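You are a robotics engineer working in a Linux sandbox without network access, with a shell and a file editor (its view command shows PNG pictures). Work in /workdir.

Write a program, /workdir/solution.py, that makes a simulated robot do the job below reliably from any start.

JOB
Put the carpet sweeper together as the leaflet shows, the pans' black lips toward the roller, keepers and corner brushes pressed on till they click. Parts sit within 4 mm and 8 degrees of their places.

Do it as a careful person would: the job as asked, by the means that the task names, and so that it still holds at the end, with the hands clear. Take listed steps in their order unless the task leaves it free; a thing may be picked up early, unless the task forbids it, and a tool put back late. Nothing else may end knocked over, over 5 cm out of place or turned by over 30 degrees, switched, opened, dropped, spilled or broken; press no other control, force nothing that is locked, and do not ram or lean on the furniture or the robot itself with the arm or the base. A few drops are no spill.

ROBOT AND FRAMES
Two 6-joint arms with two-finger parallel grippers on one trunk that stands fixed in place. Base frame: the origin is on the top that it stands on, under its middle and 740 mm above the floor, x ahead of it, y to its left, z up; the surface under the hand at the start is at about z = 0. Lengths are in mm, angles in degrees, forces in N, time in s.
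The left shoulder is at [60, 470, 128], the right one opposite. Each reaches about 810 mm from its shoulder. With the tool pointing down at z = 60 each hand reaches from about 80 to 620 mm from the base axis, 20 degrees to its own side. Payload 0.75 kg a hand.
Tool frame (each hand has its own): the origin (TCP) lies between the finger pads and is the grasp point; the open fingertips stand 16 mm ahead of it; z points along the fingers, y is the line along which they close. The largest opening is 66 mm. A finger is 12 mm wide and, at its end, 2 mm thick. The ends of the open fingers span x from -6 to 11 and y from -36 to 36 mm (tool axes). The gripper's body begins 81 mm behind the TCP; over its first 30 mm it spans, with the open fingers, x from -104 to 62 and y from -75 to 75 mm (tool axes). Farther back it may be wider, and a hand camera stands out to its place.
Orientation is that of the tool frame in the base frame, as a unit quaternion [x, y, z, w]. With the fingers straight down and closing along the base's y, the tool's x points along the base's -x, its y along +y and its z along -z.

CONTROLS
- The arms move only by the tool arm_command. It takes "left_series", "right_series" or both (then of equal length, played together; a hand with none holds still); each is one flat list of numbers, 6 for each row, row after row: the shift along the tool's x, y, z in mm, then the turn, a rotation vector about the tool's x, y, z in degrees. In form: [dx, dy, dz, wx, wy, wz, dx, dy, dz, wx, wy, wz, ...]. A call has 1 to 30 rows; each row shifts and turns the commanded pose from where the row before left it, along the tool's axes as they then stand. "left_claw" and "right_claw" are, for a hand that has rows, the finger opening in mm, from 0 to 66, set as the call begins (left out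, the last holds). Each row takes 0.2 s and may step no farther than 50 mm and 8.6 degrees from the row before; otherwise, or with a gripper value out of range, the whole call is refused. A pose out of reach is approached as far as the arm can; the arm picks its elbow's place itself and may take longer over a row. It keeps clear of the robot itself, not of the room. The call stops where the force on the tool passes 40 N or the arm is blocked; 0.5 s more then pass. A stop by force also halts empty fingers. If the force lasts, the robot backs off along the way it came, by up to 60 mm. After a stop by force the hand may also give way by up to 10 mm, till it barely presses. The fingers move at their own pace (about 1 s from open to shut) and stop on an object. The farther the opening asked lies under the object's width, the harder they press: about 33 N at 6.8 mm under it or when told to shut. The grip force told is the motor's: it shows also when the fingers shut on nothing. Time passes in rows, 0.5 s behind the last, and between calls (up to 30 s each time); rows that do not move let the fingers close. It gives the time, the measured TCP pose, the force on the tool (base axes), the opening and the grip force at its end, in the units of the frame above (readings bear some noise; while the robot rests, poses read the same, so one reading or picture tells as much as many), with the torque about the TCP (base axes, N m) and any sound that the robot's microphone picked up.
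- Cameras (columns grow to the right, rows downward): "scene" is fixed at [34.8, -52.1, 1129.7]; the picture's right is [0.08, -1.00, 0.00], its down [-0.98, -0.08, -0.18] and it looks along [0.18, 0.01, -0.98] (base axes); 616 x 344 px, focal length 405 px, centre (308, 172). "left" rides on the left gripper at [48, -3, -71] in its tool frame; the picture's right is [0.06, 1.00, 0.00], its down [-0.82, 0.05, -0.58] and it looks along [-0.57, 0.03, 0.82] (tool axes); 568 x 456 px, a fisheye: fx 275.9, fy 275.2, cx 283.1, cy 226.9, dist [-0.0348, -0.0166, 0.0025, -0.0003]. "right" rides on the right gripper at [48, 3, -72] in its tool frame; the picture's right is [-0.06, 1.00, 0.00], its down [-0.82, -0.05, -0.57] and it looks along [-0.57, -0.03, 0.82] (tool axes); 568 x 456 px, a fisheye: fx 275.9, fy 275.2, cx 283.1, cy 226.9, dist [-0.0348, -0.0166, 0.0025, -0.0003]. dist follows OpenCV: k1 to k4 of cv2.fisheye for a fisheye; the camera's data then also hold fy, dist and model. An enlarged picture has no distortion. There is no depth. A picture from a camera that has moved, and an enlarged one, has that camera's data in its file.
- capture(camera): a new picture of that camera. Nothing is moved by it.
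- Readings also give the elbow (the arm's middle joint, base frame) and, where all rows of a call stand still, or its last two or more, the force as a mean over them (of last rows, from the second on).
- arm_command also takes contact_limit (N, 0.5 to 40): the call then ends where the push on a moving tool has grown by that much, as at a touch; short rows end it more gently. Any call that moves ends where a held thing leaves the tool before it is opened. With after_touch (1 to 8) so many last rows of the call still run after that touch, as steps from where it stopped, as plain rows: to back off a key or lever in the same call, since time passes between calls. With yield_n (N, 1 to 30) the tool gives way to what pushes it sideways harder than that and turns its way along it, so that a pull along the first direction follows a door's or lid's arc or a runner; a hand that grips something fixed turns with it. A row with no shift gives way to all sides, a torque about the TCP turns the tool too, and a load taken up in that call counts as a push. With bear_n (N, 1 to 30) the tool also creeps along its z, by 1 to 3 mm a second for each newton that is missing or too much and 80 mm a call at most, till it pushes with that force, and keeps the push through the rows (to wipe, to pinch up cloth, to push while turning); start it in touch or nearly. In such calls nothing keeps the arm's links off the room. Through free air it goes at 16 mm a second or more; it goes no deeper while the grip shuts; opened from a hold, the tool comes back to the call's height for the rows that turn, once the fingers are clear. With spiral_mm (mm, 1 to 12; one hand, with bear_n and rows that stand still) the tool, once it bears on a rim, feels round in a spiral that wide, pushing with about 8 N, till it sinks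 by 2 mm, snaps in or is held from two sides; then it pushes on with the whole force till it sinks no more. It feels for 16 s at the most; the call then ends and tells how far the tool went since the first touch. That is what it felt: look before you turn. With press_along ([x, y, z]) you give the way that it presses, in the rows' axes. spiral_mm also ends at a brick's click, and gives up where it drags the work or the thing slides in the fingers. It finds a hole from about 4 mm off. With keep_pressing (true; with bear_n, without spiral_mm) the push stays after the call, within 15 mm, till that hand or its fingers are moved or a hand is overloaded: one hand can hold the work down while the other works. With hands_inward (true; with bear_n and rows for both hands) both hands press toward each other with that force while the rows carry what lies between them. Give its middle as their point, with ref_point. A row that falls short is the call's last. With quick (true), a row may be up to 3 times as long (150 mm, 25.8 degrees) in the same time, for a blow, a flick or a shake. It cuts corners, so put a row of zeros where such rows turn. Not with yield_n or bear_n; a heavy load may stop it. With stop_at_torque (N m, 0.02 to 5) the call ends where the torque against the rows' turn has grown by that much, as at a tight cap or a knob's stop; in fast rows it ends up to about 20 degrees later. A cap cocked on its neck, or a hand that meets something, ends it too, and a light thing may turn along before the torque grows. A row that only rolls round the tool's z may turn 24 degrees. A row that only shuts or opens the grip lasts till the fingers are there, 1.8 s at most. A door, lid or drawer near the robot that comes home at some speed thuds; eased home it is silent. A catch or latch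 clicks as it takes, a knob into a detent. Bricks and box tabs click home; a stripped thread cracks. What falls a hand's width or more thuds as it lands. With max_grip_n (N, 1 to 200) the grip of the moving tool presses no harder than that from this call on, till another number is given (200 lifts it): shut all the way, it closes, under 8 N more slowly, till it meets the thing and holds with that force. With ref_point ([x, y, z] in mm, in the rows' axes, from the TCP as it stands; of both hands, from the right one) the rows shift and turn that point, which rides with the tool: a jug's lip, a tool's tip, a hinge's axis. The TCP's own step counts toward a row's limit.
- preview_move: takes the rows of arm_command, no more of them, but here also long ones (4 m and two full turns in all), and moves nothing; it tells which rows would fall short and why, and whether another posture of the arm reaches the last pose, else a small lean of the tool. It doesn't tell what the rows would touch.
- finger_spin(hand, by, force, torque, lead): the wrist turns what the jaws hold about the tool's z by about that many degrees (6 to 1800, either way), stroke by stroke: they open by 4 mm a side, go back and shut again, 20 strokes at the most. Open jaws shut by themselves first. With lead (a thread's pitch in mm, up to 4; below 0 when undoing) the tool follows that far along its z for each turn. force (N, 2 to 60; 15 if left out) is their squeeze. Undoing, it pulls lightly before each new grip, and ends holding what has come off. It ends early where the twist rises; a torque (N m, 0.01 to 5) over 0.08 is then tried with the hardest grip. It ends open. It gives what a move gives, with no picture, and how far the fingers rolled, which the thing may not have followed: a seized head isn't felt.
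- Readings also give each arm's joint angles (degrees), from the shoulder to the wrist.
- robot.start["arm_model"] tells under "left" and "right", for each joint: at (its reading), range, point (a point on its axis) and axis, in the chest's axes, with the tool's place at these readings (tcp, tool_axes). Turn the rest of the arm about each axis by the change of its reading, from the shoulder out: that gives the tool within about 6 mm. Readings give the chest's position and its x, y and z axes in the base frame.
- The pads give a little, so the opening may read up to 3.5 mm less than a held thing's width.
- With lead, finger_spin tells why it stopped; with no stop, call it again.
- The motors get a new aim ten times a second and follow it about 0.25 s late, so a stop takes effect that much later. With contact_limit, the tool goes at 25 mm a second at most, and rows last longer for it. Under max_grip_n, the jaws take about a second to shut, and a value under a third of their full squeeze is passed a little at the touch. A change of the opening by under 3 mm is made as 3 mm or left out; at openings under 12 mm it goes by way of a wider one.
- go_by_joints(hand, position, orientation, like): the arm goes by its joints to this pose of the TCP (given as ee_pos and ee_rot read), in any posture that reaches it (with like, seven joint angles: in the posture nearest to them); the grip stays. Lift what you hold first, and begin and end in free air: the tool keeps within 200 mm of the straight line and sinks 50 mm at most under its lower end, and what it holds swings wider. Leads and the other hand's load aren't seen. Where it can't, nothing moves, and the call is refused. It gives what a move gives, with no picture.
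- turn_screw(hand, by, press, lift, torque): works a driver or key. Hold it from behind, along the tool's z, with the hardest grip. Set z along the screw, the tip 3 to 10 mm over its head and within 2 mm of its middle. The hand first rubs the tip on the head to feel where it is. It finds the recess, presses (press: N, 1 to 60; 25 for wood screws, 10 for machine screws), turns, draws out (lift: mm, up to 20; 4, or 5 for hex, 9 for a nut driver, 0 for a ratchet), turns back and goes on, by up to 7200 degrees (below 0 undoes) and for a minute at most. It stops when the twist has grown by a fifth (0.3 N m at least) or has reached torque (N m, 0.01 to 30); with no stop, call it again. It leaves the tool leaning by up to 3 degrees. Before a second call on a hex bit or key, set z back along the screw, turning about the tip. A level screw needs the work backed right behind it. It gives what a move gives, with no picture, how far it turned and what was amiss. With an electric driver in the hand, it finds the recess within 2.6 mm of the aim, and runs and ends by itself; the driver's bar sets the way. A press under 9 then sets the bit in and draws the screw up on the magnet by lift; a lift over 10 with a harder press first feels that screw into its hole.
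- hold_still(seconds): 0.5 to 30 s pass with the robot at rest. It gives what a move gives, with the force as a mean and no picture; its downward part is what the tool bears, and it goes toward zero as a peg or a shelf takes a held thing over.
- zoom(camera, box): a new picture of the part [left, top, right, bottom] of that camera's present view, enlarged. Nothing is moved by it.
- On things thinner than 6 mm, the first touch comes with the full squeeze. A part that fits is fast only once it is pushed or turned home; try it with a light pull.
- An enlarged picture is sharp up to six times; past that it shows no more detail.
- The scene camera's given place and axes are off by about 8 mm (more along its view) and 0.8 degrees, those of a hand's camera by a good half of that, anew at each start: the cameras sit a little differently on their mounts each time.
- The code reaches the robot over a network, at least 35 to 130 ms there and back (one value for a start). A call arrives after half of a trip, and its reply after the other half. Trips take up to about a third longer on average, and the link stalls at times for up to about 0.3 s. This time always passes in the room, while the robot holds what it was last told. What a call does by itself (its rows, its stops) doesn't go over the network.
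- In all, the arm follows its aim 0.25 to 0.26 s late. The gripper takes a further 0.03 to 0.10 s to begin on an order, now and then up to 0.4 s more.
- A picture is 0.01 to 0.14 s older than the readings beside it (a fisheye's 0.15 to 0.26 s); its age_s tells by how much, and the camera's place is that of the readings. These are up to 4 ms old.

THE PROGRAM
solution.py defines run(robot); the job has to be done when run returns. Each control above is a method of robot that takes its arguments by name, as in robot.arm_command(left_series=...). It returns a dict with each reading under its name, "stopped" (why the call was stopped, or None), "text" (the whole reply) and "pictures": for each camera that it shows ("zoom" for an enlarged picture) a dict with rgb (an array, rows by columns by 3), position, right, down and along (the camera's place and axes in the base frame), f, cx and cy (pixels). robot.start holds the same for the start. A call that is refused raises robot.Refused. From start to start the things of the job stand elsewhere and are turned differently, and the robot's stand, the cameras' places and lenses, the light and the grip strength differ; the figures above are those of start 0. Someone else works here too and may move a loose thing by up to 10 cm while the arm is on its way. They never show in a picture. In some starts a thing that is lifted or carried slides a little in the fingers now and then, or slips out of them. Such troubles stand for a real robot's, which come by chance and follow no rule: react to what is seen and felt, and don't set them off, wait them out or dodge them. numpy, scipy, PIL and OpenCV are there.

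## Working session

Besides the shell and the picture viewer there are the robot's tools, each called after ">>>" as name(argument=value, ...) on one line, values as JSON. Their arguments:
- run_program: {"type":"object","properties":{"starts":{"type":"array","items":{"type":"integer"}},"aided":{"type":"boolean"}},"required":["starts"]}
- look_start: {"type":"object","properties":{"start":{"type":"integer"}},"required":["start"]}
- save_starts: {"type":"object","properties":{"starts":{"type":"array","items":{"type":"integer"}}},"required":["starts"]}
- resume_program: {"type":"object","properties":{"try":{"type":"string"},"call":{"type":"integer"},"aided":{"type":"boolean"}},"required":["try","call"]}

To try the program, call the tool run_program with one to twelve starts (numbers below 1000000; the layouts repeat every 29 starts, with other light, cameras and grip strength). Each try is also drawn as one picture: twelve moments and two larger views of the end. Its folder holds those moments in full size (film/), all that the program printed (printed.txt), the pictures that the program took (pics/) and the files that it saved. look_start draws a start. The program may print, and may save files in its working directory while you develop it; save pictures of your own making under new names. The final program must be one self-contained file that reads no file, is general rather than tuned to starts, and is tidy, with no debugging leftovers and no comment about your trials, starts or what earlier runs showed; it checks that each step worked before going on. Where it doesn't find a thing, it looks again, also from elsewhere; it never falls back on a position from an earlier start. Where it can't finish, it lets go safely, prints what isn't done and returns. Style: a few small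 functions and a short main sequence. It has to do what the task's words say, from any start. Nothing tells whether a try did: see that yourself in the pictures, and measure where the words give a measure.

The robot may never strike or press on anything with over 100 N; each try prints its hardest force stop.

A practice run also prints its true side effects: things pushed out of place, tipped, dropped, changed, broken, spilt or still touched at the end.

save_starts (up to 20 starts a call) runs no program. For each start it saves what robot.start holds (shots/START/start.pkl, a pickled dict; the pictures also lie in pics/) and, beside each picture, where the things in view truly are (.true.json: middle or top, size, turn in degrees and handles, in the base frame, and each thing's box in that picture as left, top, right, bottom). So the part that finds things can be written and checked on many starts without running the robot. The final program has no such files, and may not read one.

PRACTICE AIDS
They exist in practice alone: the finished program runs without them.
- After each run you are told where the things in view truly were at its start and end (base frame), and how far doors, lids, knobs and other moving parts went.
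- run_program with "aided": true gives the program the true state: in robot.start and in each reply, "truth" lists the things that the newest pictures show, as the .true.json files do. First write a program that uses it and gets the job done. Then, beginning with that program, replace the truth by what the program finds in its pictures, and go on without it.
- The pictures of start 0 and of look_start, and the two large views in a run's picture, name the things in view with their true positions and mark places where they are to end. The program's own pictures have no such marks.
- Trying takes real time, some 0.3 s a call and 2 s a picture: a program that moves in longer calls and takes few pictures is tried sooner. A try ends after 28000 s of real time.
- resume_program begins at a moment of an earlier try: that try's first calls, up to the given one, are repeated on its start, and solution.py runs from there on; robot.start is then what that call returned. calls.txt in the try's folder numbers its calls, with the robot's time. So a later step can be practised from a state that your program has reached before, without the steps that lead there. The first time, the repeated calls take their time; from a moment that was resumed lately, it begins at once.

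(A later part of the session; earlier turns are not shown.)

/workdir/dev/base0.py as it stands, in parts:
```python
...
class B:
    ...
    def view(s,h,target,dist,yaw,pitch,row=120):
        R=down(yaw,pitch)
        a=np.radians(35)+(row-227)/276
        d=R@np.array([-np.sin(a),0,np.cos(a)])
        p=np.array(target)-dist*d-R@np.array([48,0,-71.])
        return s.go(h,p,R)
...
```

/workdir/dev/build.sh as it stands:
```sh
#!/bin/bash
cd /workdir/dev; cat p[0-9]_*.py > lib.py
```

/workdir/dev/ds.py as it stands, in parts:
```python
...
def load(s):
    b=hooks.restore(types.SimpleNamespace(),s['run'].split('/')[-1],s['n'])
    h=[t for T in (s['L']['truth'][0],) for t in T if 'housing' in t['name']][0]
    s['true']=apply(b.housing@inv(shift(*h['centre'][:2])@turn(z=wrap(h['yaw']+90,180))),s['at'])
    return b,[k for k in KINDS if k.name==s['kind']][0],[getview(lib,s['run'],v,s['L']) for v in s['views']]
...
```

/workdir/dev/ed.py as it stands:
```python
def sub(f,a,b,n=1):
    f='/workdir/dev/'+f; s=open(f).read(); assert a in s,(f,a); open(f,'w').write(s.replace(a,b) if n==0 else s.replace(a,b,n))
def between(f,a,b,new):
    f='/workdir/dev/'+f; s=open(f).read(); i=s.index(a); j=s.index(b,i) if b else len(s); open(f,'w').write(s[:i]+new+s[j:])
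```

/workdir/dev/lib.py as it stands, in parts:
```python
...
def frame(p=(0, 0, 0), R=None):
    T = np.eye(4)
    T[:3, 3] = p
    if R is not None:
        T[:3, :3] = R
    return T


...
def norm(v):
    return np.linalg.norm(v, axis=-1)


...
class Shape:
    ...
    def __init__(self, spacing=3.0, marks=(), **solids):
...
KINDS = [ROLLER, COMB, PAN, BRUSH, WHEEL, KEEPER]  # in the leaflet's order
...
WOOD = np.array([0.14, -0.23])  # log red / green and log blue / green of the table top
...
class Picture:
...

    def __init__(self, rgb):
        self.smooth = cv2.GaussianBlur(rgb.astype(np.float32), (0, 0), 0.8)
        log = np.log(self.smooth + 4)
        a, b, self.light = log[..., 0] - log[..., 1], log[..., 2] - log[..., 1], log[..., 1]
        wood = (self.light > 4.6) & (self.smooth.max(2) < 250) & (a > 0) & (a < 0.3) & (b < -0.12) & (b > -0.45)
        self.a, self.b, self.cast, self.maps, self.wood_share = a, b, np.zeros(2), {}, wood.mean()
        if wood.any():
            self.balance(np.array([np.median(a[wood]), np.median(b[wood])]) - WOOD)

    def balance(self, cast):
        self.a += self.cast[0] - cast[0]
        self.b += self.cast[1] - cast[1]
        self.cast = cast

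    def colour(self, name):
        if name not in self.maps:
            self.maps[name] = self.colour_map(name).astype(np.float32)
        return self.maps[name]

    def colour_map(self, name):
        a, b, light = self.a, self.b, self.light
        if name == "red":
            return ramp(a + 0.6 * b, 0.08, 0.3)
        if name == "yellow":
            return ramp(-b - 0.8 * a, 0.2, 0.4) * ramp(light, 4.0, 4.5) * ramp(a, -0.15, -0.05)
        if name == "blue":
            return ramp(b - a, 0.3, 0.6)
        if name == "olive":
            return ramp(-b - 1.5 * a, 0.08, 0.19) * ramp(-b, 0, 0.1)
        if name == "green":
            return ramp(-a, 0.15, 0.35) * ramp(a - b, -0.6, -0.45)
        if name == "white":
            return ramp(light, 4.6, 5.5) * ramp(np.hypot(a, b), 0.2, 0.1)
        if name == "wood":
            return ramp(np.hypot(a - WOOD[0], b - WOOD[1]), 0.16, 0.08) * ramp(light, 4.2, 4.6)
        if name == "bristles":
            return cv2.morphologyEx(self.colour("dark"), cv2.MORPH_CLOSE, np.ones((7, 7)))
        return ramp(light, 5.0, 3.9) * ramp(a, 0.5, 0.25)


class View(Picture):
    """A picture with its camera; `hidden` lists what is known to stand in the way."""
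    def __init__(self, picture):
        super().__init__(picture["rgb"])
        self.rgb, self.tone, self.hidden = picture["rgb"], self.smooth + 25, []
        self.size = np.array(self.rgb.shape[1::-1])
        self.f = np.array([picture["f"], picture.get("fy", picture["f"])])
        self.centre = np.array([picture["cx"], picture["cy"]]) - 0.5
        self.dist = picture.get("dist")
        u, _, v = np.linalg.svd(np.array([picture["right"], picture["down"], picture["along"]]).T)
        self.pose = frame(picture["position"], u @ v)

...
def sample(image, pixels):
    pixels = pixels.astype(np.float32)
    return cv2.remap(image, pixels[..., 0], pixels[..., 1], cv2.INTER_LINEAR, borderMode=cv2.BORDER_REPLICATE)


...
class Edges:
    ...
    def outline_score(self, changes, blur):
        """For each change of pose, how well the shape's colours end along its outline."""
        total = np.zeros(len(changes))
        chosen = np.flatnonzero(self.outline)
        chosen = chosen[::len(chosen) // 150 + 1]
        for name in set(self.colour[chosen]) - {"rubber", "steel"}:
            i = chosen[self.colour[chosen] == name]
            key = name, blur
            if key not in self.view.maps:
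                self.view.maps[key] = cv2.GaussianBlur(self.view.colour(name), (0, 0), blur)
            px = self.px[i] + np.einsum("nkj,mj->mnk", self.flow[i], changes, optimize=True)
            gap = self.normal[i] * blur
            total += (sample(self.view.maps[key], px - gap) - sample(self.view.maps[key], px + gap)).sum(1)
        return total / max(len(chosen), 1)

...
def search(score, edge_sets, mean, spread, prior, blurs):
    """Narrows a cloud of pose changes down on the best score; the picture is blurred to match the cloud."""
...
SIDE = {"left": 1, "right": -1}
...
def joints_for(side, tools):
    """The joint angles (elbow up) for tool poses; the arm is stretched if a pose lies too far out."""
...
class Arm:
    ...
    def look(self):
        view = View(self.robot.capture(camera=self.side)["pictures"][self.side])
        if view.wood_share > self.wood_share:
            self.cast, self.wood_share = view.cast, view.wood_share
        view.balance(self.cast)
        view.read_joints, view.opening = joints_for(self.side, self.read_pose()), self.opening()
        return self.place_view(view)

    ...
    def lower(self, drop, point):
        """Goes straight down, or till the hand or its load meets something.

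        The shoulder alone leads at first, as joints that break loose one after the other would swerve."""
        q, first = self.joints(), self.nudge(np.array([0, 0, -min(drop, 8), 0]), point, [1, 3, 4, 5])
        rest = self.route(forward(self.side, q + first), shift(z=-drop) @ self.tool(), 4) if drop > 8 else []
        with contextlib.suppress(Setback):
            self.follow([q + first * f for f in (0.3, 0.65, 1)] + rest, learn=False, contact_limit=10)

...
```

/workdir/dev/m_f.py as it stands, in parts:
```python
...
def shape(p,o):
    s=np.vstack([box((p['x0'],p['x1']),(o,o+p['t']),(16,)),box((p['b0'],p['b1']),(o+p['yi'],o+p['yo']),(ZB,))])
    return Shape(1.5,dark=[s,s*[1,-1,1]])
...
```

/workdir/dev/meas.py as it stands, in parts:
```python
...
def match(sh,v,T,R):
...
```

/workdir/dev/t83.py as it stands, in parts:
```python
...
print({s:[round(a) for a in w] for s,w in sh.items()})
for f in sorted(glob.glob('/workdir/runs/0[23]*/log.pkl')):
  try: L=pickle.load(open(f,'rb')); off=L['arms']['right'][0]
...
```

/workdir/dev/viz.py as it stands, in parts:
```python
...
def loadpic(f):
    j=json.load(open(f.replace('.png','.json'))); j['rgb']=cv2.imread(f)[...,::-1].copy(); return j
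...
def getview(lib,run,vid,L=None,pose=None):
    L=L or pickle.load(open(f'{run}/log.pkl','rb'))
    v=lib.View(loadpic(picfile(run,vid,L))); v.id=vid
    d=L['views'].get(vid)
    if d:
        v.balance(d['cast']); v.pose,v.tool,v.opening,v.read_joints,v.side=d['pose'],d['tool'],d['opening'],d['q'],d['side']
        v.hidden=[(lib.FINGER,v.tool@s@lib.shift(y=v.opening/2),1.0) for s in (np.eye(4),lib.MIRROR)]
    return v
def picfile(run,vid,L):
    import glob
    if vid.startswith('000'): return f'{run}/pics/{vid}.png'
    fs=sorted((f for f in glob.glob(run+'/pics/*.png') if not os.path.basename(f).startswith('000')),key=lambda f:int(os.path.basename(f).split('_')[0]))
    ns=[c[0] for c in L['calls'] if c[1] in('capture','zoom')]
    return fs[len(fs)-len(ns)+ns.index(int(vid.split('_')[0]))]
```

```bash
cd /workdir/dev; export OMP_NUM_THREADS=1 OPENBLAS_NUM_THREADS=1; sed -i "s/035_105/027_53/" t85.py; python t85.py
```

```text
0 10 10 0.0
lib 127 127 1.1
load 330 321 2.1
roller 452 391 5.9
comb 507 419 12.0
pan 507 451 19.6
corner brush 507 479 23.3
wheel 526 460 29.6
keeper 599 504 35.9
[('rol', [471.0, 202.0, 24.0]), ('com', [406.0, 202.0, 29.0]), ('com', [361.0, 202.0, 29.0]), ('pan', [544.0, -462.0, 28.0]), ('pan', [456.0, -396.0, 29.0]), ('cor', [167.0, -577.0, 15.0]), ('cor', [488.0, -118.0, 13.0]), ('cor', [311.0, -636.0, 15.0]), ('cor', [458.0, -513.0, 15.0]), ('whe', [292.0, -494.0, 29.0]), ('whe', [289.0, -301.0, 30.0]), ('whe', [292.0, -367.0, 29.0]), ('whe', [290.0, -429.0, 30.0]), ('kee', [196.0, 192.0, 16.0]), ('kee', [306.0, 201.0, 16.0])]
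0.745068538780891
locate 599 522 65.5
```

```bash
cd /workdir/dev; export OMP_NUM_THREADS=1 OPENBLAS_NUM_THREADS=1; grep -n "\.maps\|\.smooth\|\.rgb\|balance\|\.tone\|\.cast" p*_*.py; python - <<'E'
from ed import *
between('p3_vision.py','    def __init__(self, rgb):','''        if name == "red":''','''    def __init__(self, rgb):
        self.tone, self.cast = cv2.GaussianBlur(rgb.astype(np.float32), (0, 0), 0.8) + 25, np.zeros(2)
        a, b, light = self.hues()
        wood = (light > 4.6) & (self.tone.max(2) < 275) & (a > 0) & (a < 0.3) & (b < -0.12) & (b > -0.45)
        self.wood_share = wood.mean()
        if wood.any():
            self.cast = np.array([np.median(a[wood]), np.median(b[wood])]) - WOOD

    def hues(self):
        """The logarithms of red by green and blue by green, rid of the colour cast, and of green."""
        red, green, blue = cv2.split(np.log(self.tone - 21))
        return red - green - float(self.cast[0]), blue - green - float(self.cast[1]), green

    @functools.lru_cache(24)
    def colour(self, name, blur=0):
        return cv2.GaussianBlur(self.colour(name), (0, 0), blur) if blur else self.colour_map(name)

    def colour_map(self, name):
        a, b, light = self.hues()
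''')
sub('p3_vision.py','''        self.rgb, self.tone, self.hidden = picture["rgb"], self.smooth + 25, []
        self.size = np.array(self.rgb.shape[1::-1])
''','''        self.size, self.hidden = np.array(self.tone.shape[1::-1]), []
''')
sub('p3_vision.py','''            key = name, blur
            if key not in self.view.maps:
                self.view.maps[key] = cv2.GaussianBlur(self.view.colour(name), (0, 0), blur)
''','')
sub('p3_vision.py','''            gap = self.normal[i] * blur
            total += (sample(self.view.maps[key], px - gap) - sample(self.view.maps[key], px + gap)).sum(1)
''','''            gap, image = self.normal[i] * blur, self.view.colour(name, blur)
            total += (sample(image, px - gap) - sample(image, px + gap)).sum(1)
''')
sub('p5_arm.py','view.balance(self.cast)','view.cast = self.cast')
sub('viz.py',"v=lib.View(loadpic(picfile(run,vid,L))); v.id=vid","pic=loadpic(picfile(run,vid,L)); v=lib.View(pic); v.id=vid; v.rgb=pic['rgb']")
sub('viz.py',"v.balance(d['cast'])","v.cast=d['cast']")
E
./build.sh; python t85.py; python - <<'E'
import lib,viz
v=lib.View(viz.loadpic('/workdir/shots/6/pics/000_right.png'))
print([v.colour(n).dtype for n in 'red yellow blue olive green white wood bristles dark'.split()])
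E
```

```text
p3_vision.py:16:        self.smooth = cv2.GaussianBlur(rgb.astype(np.float32), (0, 0), 0.8)
p3_vision.py:17:        log = np.log(self.smooth + 4)
p3_vision.py:19:        wood = (self.light > 4.6) & (self.smooth.max(2) < 250) & (a > 0) & (a < 0.3) & (b < -0.12) & (b > -0.45)
p3_vision.py:20:        self.a, self.b, self.cast, self.maps, self.wood_share = a, b, np.zeros(2), {}, wood.mean()
p3_vision.py:22:            self.balance(np.array([np.median(a[wood]), np.median(b[wood])]) - WOOD)
p3_vision.py:24:    def balance(self, cast):
p3_vision.py:25:        self.a += self.cast[0] - cast[0]
p3_vision.py:26:        self.b += self.cast[1] - cast[1]
p3_vision.py:27:        self.cast = cast
p3_vision.py:30:        if name not in self.maps:
p3_vision.py:31:            self.maps[name] = self.colour_map(name).astype(np.float32)
p3_vision.py:32:        return self.maps[name]
p3_vision.py:60:        self.rgb, self.tone, self.hidden = picture["rgb"], self.smooth + 25, []
p3_vision.py:61:        self.size = np.array(self.rgb.shape[1::-1])
p3_vision.py:162:            if key not in self.view.maps:
p3_vision.py:163:                self.view.maps[key] = cv2.GaussianBlur(self.view.colour(name), (0, 0), blur)
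p3_vision.py:166:            total += (sample(self.view.maps[key], px - gap) - sample(self.view.maps[key], px + gap)).sum(1)
p3_vision.py:174:        tone = sum(sample(self.view.tone, line + k * side) for k in (-1, 0, 1)) / 3
p5_arm.py:25:        self.camera, self.cast, self.wood_share = inv(self.read_pose()) @ first.pose, first.cast, first.wood_share
p5_arm.py:57:            self.cast, self.wood_share = view.cast, view.wood_share
p5_arm.py:58:        view.balance(self.cast)
0 10 10 0.0
lib 127 127 1.3
load 210 202 2.1
roller 347 270 5.9
comb 354 261 11.9
pan 354 265 19.3
corner brush 354 239 23.0
wheel 354 239 29.2
keeper 355 261 35.4
[('rol', [471.0, 202.0, 24.0]), ('com', [406.0, 202.0, 29.0]), ('com', [361.0, 202.0, 29.0]), ('pan', [544.0, -462.0, 28.0]), ('pan', [456.0, -396.0, 29.0]), ('cor', [167.0, -577.0, 15.0]), ('cor', [488.0, -118.0, 13.0]), ('cor', [311.0, -636.0, 15.0]), ('cor', [458.0, -513.0, 15.0]), ('whe', [292.0, -494.0, 29.0]), ('whe', [289.0, -301.0, 30.0]), ('whe', [292.0, -367.0, 29.0]), ('whe', [290.0, -429.0, 30.0]), ('kee', [196.0, 192.0, 16.0]), ('kee', [306.0, 201.0, 16.0])]
0.7445121848483984
locate 355 282 64.3
[dtype('float32'), dtype('float32'), dtype('float32'), dtype('float32'), dtype('float32'), dtype('float32'), dtype('float64'), dtype('float32'), dtype('float32')]
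```

```bash
cd /workdir; grep -n -B42 -A3 "comb does not go" runs/035_start90/out.txt | grep -v "held\|  housing" | cut -c1-130 | head -90
```

```text
68-  seat [ 0.7 -4.3  7.2 -1.1  0.7  0. ]
70-  part 0.94 0.69 [ 0.  -0.3  0.  -0.6  0.  -0.1]
72-  hover [ 0.8 -0.1 18.6  0.2 -0.6 -0.1]
73-  down [ 0.8 -4.6  7.2 -0.8 -0.8 -0.1] [0.5, -2.8, 9.0]
75-  part 0.94 0.71 [-0.1  0.2  0.3 -0.5  0.   0.1]
77-  seat [ 0.7 -4.8  7.5 -1.3 -0.9  0. ]
79-  part 0.93 0.69 [ 0.  -0.3  0.2 -0.7 -0.   0.1]
81-  hover [-0.8  0.4 20.7 -0.2  1.9 -0. ]
82-  down [ 1.  -3.3  7.8 -1.3  1.5  0.2] [1.3, -2.7, 7.5]
84-  part 0.93 0.69 [ 0.  -0.3  0.1 -0.5  0.  -0.2]
86-  seat [ 1.  -3.3  7.6 -1.9  1.4  0.1]
88-  part 0.9 0.69 [ 0.1  0.3  0.4 -0.4 -0.1  0.1]
90-  hover [ 0.3  1.7 19.7 -0.3  0.2 -0.1]
91-  down [ 0.8 -2.9  8.1 -1.3 -0.2 -0. ] [0.3, -0.6, 7.5]
93-  part 0.9 0.71 [-0.1 -0.3  0.1 -0.5 -0.   0. ]
95-  seat [ 1.  -3.3  8.1 -1.9 -0.4  0.1]
97-  part 0.94 0.71 [ 0.  -0.5  0.  -0.2  0.1  0.1]
99-  hover [ 0.1 -2.  19.9  0.1 -0.   0.2]
100-  down [ 0.8 -5.3  9.  -0.9 -0.3  0.2] [-1.7, 0.8, 7.6]
102-  part 0.92 0.68 [ 0.   0.   0.2 -0.2 -0.  -0.3]
104-  seat [ 0.9 -5.2  8.3 -1.1 -0.5 -0. ]
106-  part 0.88 0.8 [ 0.1  0.1  0.1 -0.1 -0.1  0.1]
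107-  down [ 6.4 -3.4 12.8 -0.6 -1.   0.4] [-1.1, 1.6, 6.7]
108-  part 0.99 0.94 [-0.2 -0.5 -0.2 -0.   0.5  0.5]
109:comb: the comb does not go into its place; trying again
110-comb 0 185
111- plan left 4 5 cost 0.6 1.6 0.0 to [360.  -4.  36.  -0.   0.   3.]
112-  part 0.99 0.92 [ 0.1 -1.2  0.7  0.2 -0.1  0.1]
--
157-  seat [ 0.6  1.1  6.7  1.2 -0.1  0. ]
159-  part 0.93 0.68 [-0.  -0.1  0.1  0.8  0.1  0.1]
161-  hover [-0.5 -0.4 20.4  0.5  0.9 -0.2]
162-  down [ 0.1  0.8  6.8  0.4  0.7 -0.3] [-0.6, 1.5, 5.8]
164-  part 0.92 0.68 [ 0.   0.4  0.2  0.4 -0.   0.1]
166-  seat [ 0.2  1.3  6.9  0.9  0.7 -0.2]
168-  part 0.92 0.68 [-0.  -0.1  0.4  0.7  0.  -0. ]
170-  hover [ 0.8  0.4 19.3  0.9 -0.6  0.2]
171-  down [-0.1  2.1  7.3  1.  -0.4  0.2] [0.4, 0.9, 6.3]
173-  part 0.93 0.7 [-0.   0.4  0.2  0.5 -0.  -0.2]
175-  seat [-0.5  2.3  7.5  1.5 -0.4 -0. ]
177-  part 0.94 0.67 [-0.   0.2  0.   0.8 -0.   0.1]
179-  hover [ 0.  -2.  19.4  0.2  0.2 -0. ]
180-  down [0.1 0.1 7.3 0.7 0.3 0. ] [-0.9, 1.8, 5.3]
182-  part 0.91 0.69 [ 0.   0.2  0.2  0.5  0.  -0. ]
184-  seat [-0.1  0.7  7.5  1.3  0.3 -0.1]
186-  part 0.92 0.68 [-0.   0.2  0.2  0.3 -0.  -0. ]
188-  hover [-0.2  1.6 20.   1.   0.2  0.1]
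189-  down [0.2 3.1 7.9 1.1 0.1 0.1] [-0.8, 0.8, 6.3]
191-  part 0.92 0.68 [-0.   0.1  0.2  0.3  0.1 -0.1]
193-  seat [-0.2  3.2  8.   1.3  0.1 -0. ]
195-  part 0.9 0.79 [ 0.  -0.4  0.2  0.6  0.2  0.2]
196-  down [ 0.7  0.2  1.6 -0.   0.3  0.2] [-2.8, 2.6, 5.1]
197-  part 0.99 0.95 [-0.2  1.3 -0.2 -0.  -0.   0.1]
198:comb: the comb does not go into its place; trying again
199-comb 1 293
200- plan left 4 5 cost 0.6 0.7 0.0 to [300.  -7.  35.  -0.   0.   3.]
201-  part 0.99 0.96 [ 0.4  2.1  0.7 -0.2  0.2 -0.1]
```

```bash
cd /workdir; grep -n -B70 -A30 "pan does not go" runs/035_start115/out.txt | grep -v "held\|  housing" | cut -c1-130 | head -90
```

```text
119-pan 1 202
120- plan right 6 7.6 cost 0.3 1.4 0.0 to [255.  51.  29.  -1.  -0. 176.]
121-  part 0.9 0.8 [-0.5  0.6  0.5  0.   0.  -0.1]
122-  part 0.97 0.84 [ 0.4  0.5 -1.5 -0.  -0.2  0.2]
123-  part 0.89 0.66 [ 0.3 -0.3 -0.2  0.  -0.1 -0. ]
124-  grip 6.9 33.0 [ 0.2  0.6 -0.6 -0.  -0.1 -0.3]
126-  part 0.63 0.76 [-0.1 -0.7  0.3 -0.3 -0.2 -0. ]
127-  part 0.58 0.72 [-0.   1.8 -0.  -1.9 -0.5 -0.6]
130-  part 0.79 0.77 [ 0.  -0.1  0.1  0.1 -0.1 -0. ]
132-  hover [-0.4 -1.6 43.   0.6 -0.3  0.1]
133-  down [-0.1  3.  26.8  2.1 -0.7  0. ] [0.3, 1.6, 0.8]
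135-  part 0.61 0.75 [ 0.   0.2  0.8 -1.9  0.3 -0.8]
136-  part 0.8 0.8 [-0.  -2.   0.6 -6.1  0.   0.2]
138-  seat [-0.5  1.2 27.8 -4.1 -0.6  0.3]
140-  part 0.81 0.77 [-0.  -0.1  0.1 -0.2  0.  -0.1]
142-  hover [ 0.3 -1.6 46.5 -0.1  0.  -0. ]
143-  down [-0.3  0.8 23.2  0.7 -0.3 -0.3] [-0.1, -2.2, 3.6]
145-  part 0.33 0.68 [-0.2 -0.1  1.  -0.6  0.2 -0.4]
146-  part 0.91 0.8 [  0.1  -3.8   0.6 -12.1  -0.    0.1]
148-  seat [ -1.5  -3.1  23.5 -11.3  -0.6  -0. ]
150-  part 0.9 0.82 [-0.1 -0.5  0.1 -0.9  0.  -0. ]
152-  hover [ 1.7 10.7 45.3 -0.4  0.  -0. ]
153-  down [ 1.7 10.  40.9 -0.8  0.1 -0.2] [3.0, 5.8, 10.3]
155-  part 0.91 0.8 [ 0.2  0.2  0.2  0.6 -0.3 -0. ]
157-  seat [ 1.5 10.3 41.4 -0.2 -0.2 -0.2]
159-  part 0.94 0.77 [ 0.   0.  -0.1  0.1 -0.  -0.1]
161-  hover [ 4.   8.8 44.1 -0.1 -0.   0. ]
162-  down [ 3.5  7.  40.9 -0.5 -0.1  0. ] [1.2, 1.3, 7.7]
164-  part 0.94 0.8 [ 0.   0.1  0.2  0.2 -0.2  0. ]
166-  seat [ 3.1  7.2 41.6 -0.3 -0.2  0.2]
168-  part 0.93 0.79 [ 0.  -0.1 -0.   0.1  0.  -0.1]
170-  hover [ 3.2  8.1 45.9 -0.1  0.  -0. ]
171-  down [ 2.6  7.2 41.4 -0.4  0.  -0.1] [0.3, -1.9, 5.0]
173-  part 0.91 0.79 [-0.   0.1  0.   0.2 -0.   0.1]
175-  seat [ 2.4  7.4 41.6 -0.2  0.   0.1]
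177-  part 0.92 0.8 [-0.  -0.1  0.  -0.2  0.  -0. ]
179-  hover [ 1.3  7.2 47.8 -0.2  0.1  0.2]
180-  down [ 0.9  5.1 41.5 -0.6  0.2  0.2] [0.3, -3.0, 6.2]
182-  part 0.9 0.79 [ 0.1  0.3 -0.   0.5 -0.2 -0.1]
184-  seat [ 0.9  5.3 41.5 -0.2 -0.1  0.1]
186-  part 0.67 0.72 [-0.3  0.6 -0.3  0.1  0.2 -0.1]
187-  down [ 2.   1.7  0.   0.3 -0.9 -0.2] [4.0, 2.8, 3.4]
188-  part 0.9 0.82 [-1.2 -1.2  1.2 -0.1  0.2 -0. ]
189:pan: the pan does not go into its place; trying again
190-pan 1 301
191- plan right 15 7.6 cost 0.6 1.1 0.0 to [252.  50.  28.  -1.   0. 176.]
192-  part 0.91 0.82 [ 0.1  0.7  1.1 -0.2  0.4  0. ]
193-  part 0.85 0.82 [ 0.1 -0.9 -1.4 -0.1  0.3  0.1]
194-  part 0.83 0.73 [ 0.1  0.1 -0.7 -0.1  0.2  0.1]
195-  grip 6.9 32.8 [ 0.1  0.2 -0.3 -0.2 -0.3  0.1]
197-  part 0.79 0.78 [-0.  -0.1  0.3 -0.3 -0.1 -0.4]
200-  part 0.67 0.78 [ 0.   0.2 -0.1  0.3  0.  -0.1]
202-  hover [-0.3 -0.1 43.4 -0.3  0.2 -0.1]
203-  down [ 0.5  0.1  4.  -0.3  0.1  0. ] [-0.2, -1.8, 6.3]
205-  part 0.94 0.77 [ 0.1  0.3  0.2 -0.   0.3 -0. ]
208-  seat [-1.3  1.  -0.  -0.8  0.3 -0.1]
210-  part 0.84 0.93 [ 0.  -0.4  0.2  0.5 -0.3 -0. ]
211-  left pan 1 [-1.7  0.6  0.9  0.   0.1  0.2]
212-corner brush 0 330
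213- plan right 6 22 cost 0.3 0.4 0.0 to [410. -71.  50.  -0.  -0.  -4.]
214-  way up 5.1 -2.2
215-  part 0.87 0.88 [-2.1  1.7 -4.8 -0.1  0.1 -0. ]
216-  part 0.92 0.91 [ 0.1 -0.6 -1.4  0.  -0.1  0. ]
217-  part 0.88 0.82 [-0.1  0.   0.6  0.  -0.   0. ]
218-  grip 20.2 33.1 [-0.1 -0.4 -0.7  0.3 -0.3  0.3]
```

```bash
cd /workdir/dev; export OMP_NUM_THREADS=1 OPENBLAS_NUM_THREADS=1; cat > t86.py <<'E'
import pickle,numpy as np,sys,glob,re
from lib import *
np.set_printoptions(precision=2,suppress=True,linewidth=200)
run,a,b,side=sys.argv[1],int(sys.argv[2]),int(sys.argv[3]),sys.argv[4]
L=pickle.load(open('/workdir/runs/'+run.replace('_','_start')+'/log.pkl','rb'))
cmd={c[0]:c for c in L['cmd']}
for n,name,k,r in L['calls']:
    if a<=n<=b and name!='capture':
        q=joints_for(side,frame(r[side+'_ee_pos'],Rotation.from_quat(r[side+'_ee_rot']).as_matrix()))
        print(n,name[:3],'CL' if 'contact_limit' in k else '',r[side+'_ee_pos'],r[side+'_force'],q,(joints_for(side,cmd[n][2])-q) if n in cmd else '',(r['stopped'] or '')[:40])
E
python t86.py 035_90 240 262 left; echo;  python t86.py 035_115 212 236 right
```

```text
240 arm  [299.5, 0.5, 82.9] [0.5, 1.2, -0.5] [ -62.58   32.43   70.7    -1.12   70.03 -152.74] [-0.01 -1.25 -0.46 -0.07 -0.14  0.09] 
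241 arm CL [298.9, -0.5, 69.1] [-0.9, 2.4, 0.5] [ -62.59   33.06   72.36   -1.41   67.42 -152.7 ]  stopped in row 8 (left hand): the force 
242 go_  [298.8, -0.2, 68.9] [0.2, 1.9, 5.7] [ -62.58   33.01   72.49   -1.41   67.34 -152.69]  
244 arm  [298.8, 0.3, 82.2] [-1.7, 1.6, -1.0] [ -62.72   33.16   69.5    -0.93   71.51 -152.95] [-0.05 -1.45 -0.27  0.22 -0.46 -0.29] 
246 arm  [300.2, 0.7, 82.5] [-2.1, 2.3, -1.5] [ -62.71   33.13   69.5    -0.52   71.43 -152.89] [-0.03 -1.2  -0.51 -0.01 -0.39 -0.12] 
247 arm  [300.0, -0.3, 82.8] [1.1, -0.8, -0.4] [ -62.74   33.     69.7    -0.63   70.96 -153.06] [ 0.01 -1.1  -0.71  0.09  0.05 -0.1 ] 
248 arm  [299.9, -0.3, 82.6] [-0.4, 1.8, -0.2] [ -62.83   33.05   69.65   -0.4    71.04 -153.05] [ 0.07 -1.15 -0.45 -0.08 -0.26 -0.07] 
249 arm  [299.9, -0.4, 82.7] [-0.6, -1.0, -0.4] [ -62.84   33.06   69.6    -0.39   71.07 -153.05] [-0.02 -1.23 -0.46  0.14 -0.16 -0.28] 
250 arm  [299.7, -0.7, 82.5] [-0.8, 0.8, -0.3] [ -62.98   33.08   69.61   -0.1    71.   -153.44] [ 0.12 -1.12 -0.51 -0.11 -0.14  0.06] 
251 arm  [299.7, -0.3, 82.6] [-1.1, 1.0, -0.7] [ -62.94   33.08   69.59   -0.14   71.14 -153.39] [-0.06 -1.21 -0.48  0.25 -0.26 -0.12] 
252 arm  [299.8, -0.4, 82.7] [-0.2, 0.8, -0.7] [ -62.99   33.05   69.62    0.02   71.06 -153.49] [ 0.03 -1.18 -0.54  0.05 -0.15  0.02] 
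253 arm  [299.7, -0.1, 82.6] [0.6, 1.7, -1.0] [ -63.07   33.04   69.65    0.24   71.11 -153.38] [ 0.05 -1.09 -0.53 -0.05 -0.28 -0.18] 
254 arm CL [299.2, -1.6, 69.4] [-1.5, 2.6, 0.9] [ -63.11   33.91   70.75    0.01   69.07 -153.27]  stopped in row 7 (left hand): the force 
255 go_  [299.1, -1.3, 69.0] [-0.6, 1.5, 5.8] [ -63.12   34.04   70.57    0.05   69.37 -153.3 ]  
257 arm  [299.5, 0.0, 82.5] [-0.3, 0.6, -0.6] [ -62.98   34.19   67.58   -0.05   73.63 -153.7 ] [ 0.02 -1.31 -0.32 -0.08 -0.54  0.23] 
259 arm  [299.4, -0.1, 80.1] [1.1, -0.1, -0.1] [ -62.98   34.39   67.69   -0.1    73.43 -153.36] [-0.02 -1.28 -0.59 -0.19 -0.13 -0.15] 
260 arm  [299.4, -0.9, 80.3] [1.3, -2.3, 0.7] [ -62.96   34.32   67.79   -0.25   73.11 -153.3 ] [-0.03 -1.28 -0.58 -0.07  0.13 -0.11] 
261 arm  [299.3, -0.9, 82.3] [-0.5, -0.8, 0.0] [ -62.93   34.19   67.63   -0.36   73.36 -153.41] [-0.05 -1.21 -0.32 -0.01 -0.28  0.06] 
262 arm  [299.4, -1.1, 82.3] [0.8, -2.2, -0.8] [ -62.9    34.13   67.74   -0.44   73.17 -153.36] [-0.04 -1.16 -0.6   0.05  0.11 -0.1 ] 

212 arm  [295.9, 27.3, 144.5] [-1.7, -4.8, -1.9] [ 63.74  32.56  59.08   2.51  77.14 134.6 ]  
213 arm  [253.7, 57.6, 118.9] [0.9, 1.0, 0.8] [ 68.59  34.32  61.26   3.73  71.4  161.8 ] [-0.03 -0.93 -0.02  0.06  0.05  0.2 ] 
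215 arm  [254.9, 58.2, 105.8] [0.8, 3.7, -1.1] [ 68.63  34.83  62.9    3.39  69.12 162.27] [ 0.1  -1.91  0.17 -0.05 -0.07  0.04] 
217 arm  [252.4, 55.4, 106.2] [-0.8, -1.2, -0.8] [ 68.68  34.72  62.88   3.59  70.2  161.98] [-0.09 -1.37 -0.55  0.01 -0.27 -0.06] 
218 arm  [252.4, 55.2, 106.6] [0.2, -1.7, -1.4] [ 68.65  34.74  62.75   3.65  70.41 161.95] [-0.01 -1.5  -0.44 -0.19 -0.48  0.03] 
219 arm  [252.6, 55.3, 107.0] [-1.0, -0.9, -1.1] [ 68.64  34.77  62.62   3.65  70.51 161.94] [-0.02 -1.51 -0.45 -0.15 -0.49  0.01] 
220 arm  [253.3, 55.2, 107.5] [-0.6, -1.6, -2.3] [ 68.63  34.87  62.33   3.44  70.8  161.84] [-0.03 -1.58 -0.28  0.08 -0.7   0.11] 
221 arm  [252.8, 55.7, 108.6] [-0.8, -2.4, -1.0] [ 68.69  34.79  62.29   3.49  70.77 161.88] [-0.09 -1.22 -0.53  0.05 -0.45 -0.04] 
222 arm  [253.7, 56.3, 109.0] [-1.7, -3.9, -2.2] [ 68.62  34.99  61.86   3.5   71.   161.82] [ 0.03 -1.37 -0.15 -0.01 -0.67  0.06] 
223 arm  [253.5, 56.0, 105.4] [-0.5, -3.2, -1.8] [ 68.63  35.42  61.72   3.48  71.22 161.92] [-0.05 -1.57 -0.44  0.11 -0.47 -0.1 ] 
224 arm  [253.9, 57.8, 106.1] [0.7, 2.6, 0.6] [ 68.62  35.39  61.73   3.62  70.69 161.78] [-0.02 -1.42 -0.58 -0.13  0.15  0.14] 
225 arm CL [254.4, 54.4, 95.0] [-1.7, -5.1, -1.9] [ 68.5   35.81  62.99   3.45  69.98 161.87]  stopped in row 7 (right hand): the force
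226 go_  [253.7, 54.1, 89.7] [0.3, 1.6, 0.8] [ 68.54  36.37  62.96   3.5   70.07 161.81]  
228 arm  [252.8, 56.0, 109.0] [-1.7, -6.3, -1.7] [ 69.35  39.23  53.75   1.48  79.89 163.24] [ 0.04 -0.76 -1.16  0.05 -0.08  0.27] 
230 arm  [253.6, 58.5, 104.9] [0.2, 1.6, 0.1] [ 69.37  40.28  52.65   1.47  80.21 163.34] [-0.15 -1.19 -0.88  0.13  0.18 -0.26] 
231 arm  [253.8, 56.8, 104.7] [-1.9, -3.7, -1.7] [ 69.36  40.2   52.8    1.27  80.5  163.2 ] [-0.03 -1.29 -0.81  0.05 -0.27  0.15] 
232 arm  [254.6, 58.4, 105.6] [-0.6, -0.6, -0.9] [ 69.4   40.14  52.78   1.11  80.01 163.33] [-0.08 -1.31 -0.65  0.19  0.06 -0.14] 
233 arm  [254.2, 58.3, 101.7] [-1.1, -0.6, -1.3] [ 69.34  40.88  52.12   1.38  80.69 163.17] [ 0.02 -1.98 -0.01 -0.12 -0.6   0.16] 
234 arm  [254.5, 59.2, 104.1] [1.2, 4.7, -0.6] [ 69.36  41.02  51.42   1.32  81.15 163.21] [-0.06 -1.82  0.04  0.07 -0.5  -0.04] 
235 arm  [253.5, 57.1, 104.7] [-1.4, -4.8, -1.4] [ 69.34  40.8   51.67   1.42  81.59 163.18] [-0.02 -1.26 -0.91 -0.09 -0.33  0.02] 
236 arm  [254.3, 59.0, 106.0] [0.2, 0.9, -0.1] [ 69.31  40.72  51.62   1.48  81.05 163.15] [-0.01 -1.4  -0.62 -0.04 -0.01  0.04] 
```

```bash
cd /workdir/dev; export OMP_NUM_THREADS=1 OPENBLAS_NUM_THREADS=1; python - <<'E'
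import pickle
L=pickle.load(open('/workdir/runs/035_start90/log.pkl','rb'))
for n,name,k,r in L['calls']:
    if n in (241,254): print(r['text'][:700]); print()
L=pickle.load(open('/workdir/runs/035_start115/log.pkl','rb'))
for n,name,k,r in L['calls']:
    if n in (225,): print(r['text'][:400]); print()
E
cat > t87.py <<'E'
import re,glob,numpy as np,collections
np.set_printoptions(precision=1,suppress=True,linewidth=200)
D=collections.defaultdict(list)
for f in sorted(glob.glob('/workdir/runs/03[3-9]*/out.txt')+glob.glob('/workdir/runs/027*/out.txt')):
    kind=None; hover=None
    for l in open(f):
        if m:=re.match(r'(roller|comb|pan|corner brush|wheel|keeper) \d \d+',l): kind=m[1]; first=True
        v=lambda: np.array(re.search(r'\[(.*?)\]',l)[1].split(),float)
        if l.startswith('  hover'): hover=v()
        if l.startswith('  down') and hover is not None: down=v()
        if l.startswith('  seat') and hover is not None: D[kind].append((f.split('/')[3],first,hover,down,v())); hover=None; first=False
for k,rs in D.items():
    F=[r for r in rs if r[1]]
    print(k,len(F),len(rs),'hover rms',np.sqrt(np.mean([r[2][:2]**2 for r in F],0)),'swerve',np.sqrt(np.mean([(r[3]-r[2])[:2]**2 for r in F],0)))
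    print('  ',np.sort([r[4][2] for r in F]))
E
python t87.py
```

```text
time: 455.1
left_ee_pos: [298.9, -0.5, 69.1]
left_ee_rot: [0.709, -0.702, 0.056, 0.03]
left_force: [-0.9, 2.4, 0.5]
left_torque: [-0.14, -0.02, -0.03]
left_opening: 3.8
left_grasp_force: 33.2
left_joint angles: [62.6, 33.0, 0.0, 72.4, 1.4, 67.3, 152.6]
left_elbow: [157.9, 281.0, 347.0]
right_ee_pos: [299.1, -463.3, 242.1]
right_ee_rot: [-0.022, 0.999, 0.024, -0.001]
right_force: [0.1, 0.1, -0.8]
right_torque: [0.0, -0.01, 0.01]
right_opening: 66.0
right_grasp_force: 0.0
right_joint angles: [-0.8, -22.5, 0.0, 109.9, 2.8, 92.8, -3.2]
right_elbow: [0.0, -469.0, 428.2]
left joints allow a turn about the tool's z of: [320.0, -20.0]
chest position: [0.0, -0.2, 128.0]
chest axes: [[1.0, 0.0, 0.0], 

time: 474.9
left_ee_pos: [299.2, -1.6, 69.4]
left_ee_rot: [0.707, -0.705, 0.052, 0.017]
left_force: [-1.5, 2.6, 0.9]
left_torque: [-0.15, -0.08, 0.01]
left_opening: 3.8
left_grasp_force: 33.1
left_joint angles: [63.1, 33.9, 0.0, 70.8, -0.1, 69.0, 153.3]
left_elbow: [158.0, 276.8, 344.1]
right_ee_pos: [299.1, -463.3, 242.1]
right_ee_rot: [-0.022, 0.999, 0.024, -0.001]
right_force: [-0.2, -0.1, -0.1]
right_torque: [0.01, -0.02, 0.03]
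right_opening: 66.0
right_grasp_force: 0.1
right_joint angles: [-0.8, -22.5, 0.0, 109.9, 2.8, 92.8, -3.2]
right_elbow: [0.0, -469.0, 428.2]
left joints allow a turn about the tool's z of: [320.0, -20.0]
chest position: [0.0, -0.2, 128.0]
chest axes: [[1.0, 0.0, 0.

time: 411.5
left_ee_pos: [306.1, 473.2, 243.1]
left_ee_rot: [-0.011, 1.0, 0.011, 0.014]
left_force: [0.4, 0.0, 0.1]
left_torque: [-0.02, 0.0, -0.01]
left_opening: 65.7
left_grasp_force: 0.1
left_joint angles: [0.2, -22.4, 0.0, 109.6, -1.2, 91.3, 1.5]
left_elbow: [0.9, 470.1, 428.0]
right_ee_pos: [254.4, 54.4, 95.0]
right_ee_rot: [0.729, 0.677, 0.076, -0.068]
right_force: [-1.7, -5.1, -1.9]
right_t

roller 24 24 hover rms [3.5 0.4] swerve [3.3 0.9]
   [-4.9 -3.2 -3.  -2.5 -2.5 -2.1 -1.8 -1.6 -1.1 -1.  -0.7 -0.3 -0.1 -0.1  0.   0.4  0.9  0.9  0.9  1.2  1.3  1.7  1.7  2.7]
comb 53 96 hover rms [0.4 0.4] swerve [0.6 1.2]
   [-1.6 -1.6 -1.5 -1.5 -1.4 -1.3 -1.1 -1.1 -1.1 -1.  -1.  -1.  -0.9 -0.9 -0.8 -0.8 -0.8 -0.7 -0.7 -0.6 -0.6 -0.5 -0.5 -0.5 -0.4 -0.4 -0.4 -0.4 -0.4 -0.3 -0.3 -0.3 -0.2 -0.1  0.2  0.2  0.2  0.7  1.6
  1.6  3.3  5.2  6.1  6.5  6.7  6.7  7.   7.2  7.3  8.4  9.1  9.8 11.3]
pan 50 66 hover rms [0.4 0.4] swerve [0.8 1.6]
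   [-0.3 -0.2 -0.2 -0.1 -0.  -0.   0.   0.   0.   0.  -0.  -0.   0.1  0.1  0.1  0.1  0.2  0.2  0.3  0.3  0.3  0.5  0.5  0.5  0.5  0.5  0.6  0.6  0.6  0.6  0.7  0.7  0.7  0.7  0.7  0.7  0.8  0.8  0.9
  1.   1.5  1.8 20.2 21.8 26.6 27.8 30.8 31.8 31.9 38. ]
corner brush 92 128 hover rms [0.5 0.6] swerve [0.9 1.2]
   [-1.1 -0.9 -0.7 -0.3 -0.3 -0.3 -0.3  0.   0.   0.1  0.1  0.2  0.2  0.2  0.4  0.9  1.   1.   1.2  1.5  1.6  1.7  1.9  1.9  1.9  2.3  2.4  2.5  2.5  2.8  2.9  3.   3.   3.1  3.2  3.3  3.3  3.4  3.6
  3.7  3.8  4.   4.   4.   4.4  4.4  4.5  4.6  4.6  4.7  4.8  4.8  4.8  5.1  5.1  5.2  5.3  5.4  5.4  5.5  5.5  5.5  5.5  5.5  5.5  5.6  5.6  5.7  5.7  5.8  5.9  5.9  6.   6.   6.   6.1  6.1  6.1
  6.2  6.3  6.4  6.5  6.5  6.6  6.6  6.6  6.9  7.2  7.4  7.4  7.8  8.7]
wheel 91 91 hover rms [2.5 0.3] swerve [2.5 0.8]
   [-1.1 -1.  -0.7 -0.7 -0.6 -0.5 -0.5 -0.5 -0.5 -0.4 -0.3 -0.3 -0.2 -0.2 -0.1 -0.1 -0.1 -0.1 -0.1 -0.1  0.   0.   0.   0.   0.   0.   0.1  0.1  0.1  0.1  0.1  0.1  0.2  0.2  0.2  0.2  0.2  0.2  0.2
  0.3  0.3  0.3  0.3  0.3  0.3  0.3  0.3  0.3  0.3  0.3  0.3  0.4  0.4  0.4  0.4  0.4  0.4  0.4  0.4  0.4  0.5  0.5  0.5  0.5  0.5  0.5  0.5  0.5  0.5  0.6  0.6  0.6  0.6  0.7  0.7  0.7  0.7  0.7
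  0.7  0.8  0.8  0.9  0.9  1.   1.1  1.2  1.4  1.7  2.7  3.2  3.5]
keeper 43 52 hover rms [0.4 0.4] swerve [0.9 0.8]
   [-0.9 -0.6 -0.5 -0.4 -0.2 -0.2 -0.1  0.   0.   0.1  0.3  0.4  0.5  0.6  0.6  0.7  0.8  1.   1.   1.   1.   1.1  1.2  1.2  1.2  1.4  1.5  1.8  2.4  3.   3.5  3.9  4.1  4.1  4.3  4.5  5.1  5.3  5.5
  5.7  7.   7.4  8.4]
```

```bash
cd /workdir/dev; export OMP_NUM_THREADS=1 OPENBLAS_NUM_THREADS=1; cat > t88.py <<'E'
import pickle,numpy as np,sys,glob,re
from lib import *
np.set_printoptions(precision=1,suppress=True,linewidth=200)
shown=0
for run in sys.argv[1:]:
    d='/workdir/runs/'+run.replace('_','_start'); L=pickle.load(open(d+'/log.pkl','rb'))
    marks=[(int(m[2]),m[1]) for l in open(d+'/out.txt') if (m:=re.match(r'(roller|comb|pan|corner brush|wheel|keeper) \d (\d+)',l))]
    prev=None; o=[]
    for n,name,k,r in L['calls']:
        if k.get('contact_limit')==10:
            kind=[m for m in marks if m[0]<=n][-1][1]
            side=max(SIDE,key=lambda s:norm(np.subtract(r[s+'_ee_pos'],prev[s+'_ee_pos'])))
            dz=r[side+'_ee_pos'][2]-prev[side+'_ee_pos'][2]
            if r['stopped'] and not shown: print(r['stopped']); shown=1
            row=re.search(r'row (\d+)',r['stopped'] or 'row 0')[1]
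            o.append(f"{kind[:3]}{side[0].upper()}{-dz:.0f}"+(f'*{row}' if r['stopped'] else ''))
        if 'left_ee_pos' in r: prev=r
    print(run,' '.join(o))
E
python t88.py 035_90 035_115 035_105 035_108 034_93 034_102; grep -n -A22 "^comb 0 185" ../runs/035_start90/out.txt | grep "plan\|hover\|down\|seat";  grep -n -A2 "^comb" ../runs/035_start90/out.txt | grep plan
```

```text
stopped in row 8 (left hand): the force on the tool changed by as much as was asked; the commanded pose now lies on the row's line, as far along as the tool got
035_90 rolL11 comL13*8 comL13*8 comL12 comL13 comL12 comL11*8 comL-0*5 comL19 comL12*8 comL14*8 comL13*7 comL12*8 comL12*8 comL12*7 comL3 comL21 panR43 panR41 corR8*6 corR3 corL10*7 corL2 corR8*6 corR5 corR3*4 corR10 corR3 wheR19 wheR5 wheL19 wheR17*7 wheR4 wheL18*8 keeL11 keeL3 keeL2 keeL5 keeR11 keeR4
035_115 rolL13 comL21 comL7*6 comL19 panR42*14 panR11*7 panR20*9 panR2*7 panR3*5 panR2*6 panR6*4 panR7 panR39*14 corR8 corR4 corR3 corR7 corL9*6 corL5 corL4 corR7 corR5 corR4 corR9 corR17*7 corR1 corR0 wheR19*8 wheR3 wheL14*6 wheR18*8 wheR5 wheL17*7 keeL5*5 keeL6 keeL8*6 keeL3 keeL3 keeL3 keeR14 keeR2 keeR1
035_105 rolL11 comL19 comL21 panR42 panR41*14 corR7*6 corR4 corR3 corL9*7 corL2 corR8*5 corR2 corR4 corR7*6 corR7 corR8*6 corR0 wheR18 wheR4 wheL18 wheR17*7 wheR5 wheL17*7 keeL8 keeL5 keeL7 keeR11 keeR3
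035_108 rolL16 comL20 comL15*8 panR41 panR41*14 corR10*7 corR3 corR3 corL10*7 corL7*6 corL7*6 corL14 corL1 corR7*5 corR4 corR4 corR10 corR0 wheR18 wheR6 wheL19 wheR18*8 wheR6 wheL19*8 keeL13 keeL4 keeL6 keeR7 keeR12 keeR2
034_93 rolL14 comL20 comL21 panR42 panR41 corR10*6 corR1*4 corR4 corL15*7 corL0 corL0*4 corR7*6 corR6*5 corR6*6 corR8*6 corR2 corR4 corR15 corR-0*4 wheR17*7 wheR5 wheL19 wheR17 wheR5 wheL19 keeL13 keeL2*4 keeL8 keeL1 keeL3
034_102 rolL14 comL20 comL20 panR39*14 panR41*14 corR7*6 corR13 corR4 corR1*4 corR8 corR2 corR8*5 corR3*4 corR4*4 corR9*6 corR1 wheR17*7 wheR17 wheR18*8 wheR17 keeL12 keeL2 keeL4 keeR14 keeR4
111- plan left 4 5 cost 0.6 1.6 0.0 to [360.  -4.  36.  -0.   0.   3.]
122-  hover [ 0.2 -0.2 18.8 -0.4 -0.4  0. ]
123-  down [-0.4 -0.7 -0.2 -0.4 -0.5 -0.2] [-1.4, 0.6, 5.5]
127-  seat [-0.3 -1.1 -0.4  0.1 -0.3  0.1]
132- plan left 6 5 cost 0.3 0.9 0.0 to [300.  -7.  35.   0.  -0.   3.]
43- plan left 6 5 cost 0.3 1.0 0.0 to [360.  -4.  35.  -0.  -0.   3.]
111- plan left 4 5 cost 0.6 1.6 0.0 to [360.  -4.  36.  -0.   0.   3.]
132- plan left 6 5 cost 0.3 0.9 0.0 to [300.  -7.  35.   0.  -0.   3.]
200- plan left 4 5 cost 0.6 0.7 0.0 to [300.  -7.  35.  -0.   0.   3.]
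```

```bash
cd /workdir/dev; export OMP_NUM_THREADS=1 OPENBLAS_NUM_THREADS=1; cat >> t87.py <<'E'
from lib import KINDS
for kind in KINDS:
    rs=D[kind.name]; e=np.array([r[4] for r in rs]); rise=e[:,2]+1.5*kind.long*np.abs(e[:,3])
    old=e[:,2]<min(kind.depth-5,6); new=rise<min(kind.depth-4,11)
    print(kind.name,len(rs),old.sum(),new.sum(),'old only',e[old&~new][:,[2,3]].tolist(),'new only',e[new&~old][:,[2,3]].tolist()[:8])
E
python t87.py | tail -6
```

```text
roller 24 24 23 old only [[1.3, 3.3]] new only []
comb 96 47 83 old only [] new only [[7.3, -1.7], [7.7, -1.7], [7.9, -1.2], [6.1, 0.2], [7.0, -2.0], [7.2, -2.2], [7.4, -1.6], [7.4, -1.9]]
pan 66 47 47 old only [] new only []
corner brush 128 91 114 old only [] new only [[6.1, 0.5], [6.4, -0.7], [6.5, 0.1], [6.4, -0.9], [6.4, -0.2], [6.1, -0.1], [6.0, -0.4], [6.6, -0.2]]
wheel 91 91 91 old only [] new only []
keeper 52 43 43 old only [[3.0, -1.8]] new only [[5.1, -0.1]]
```

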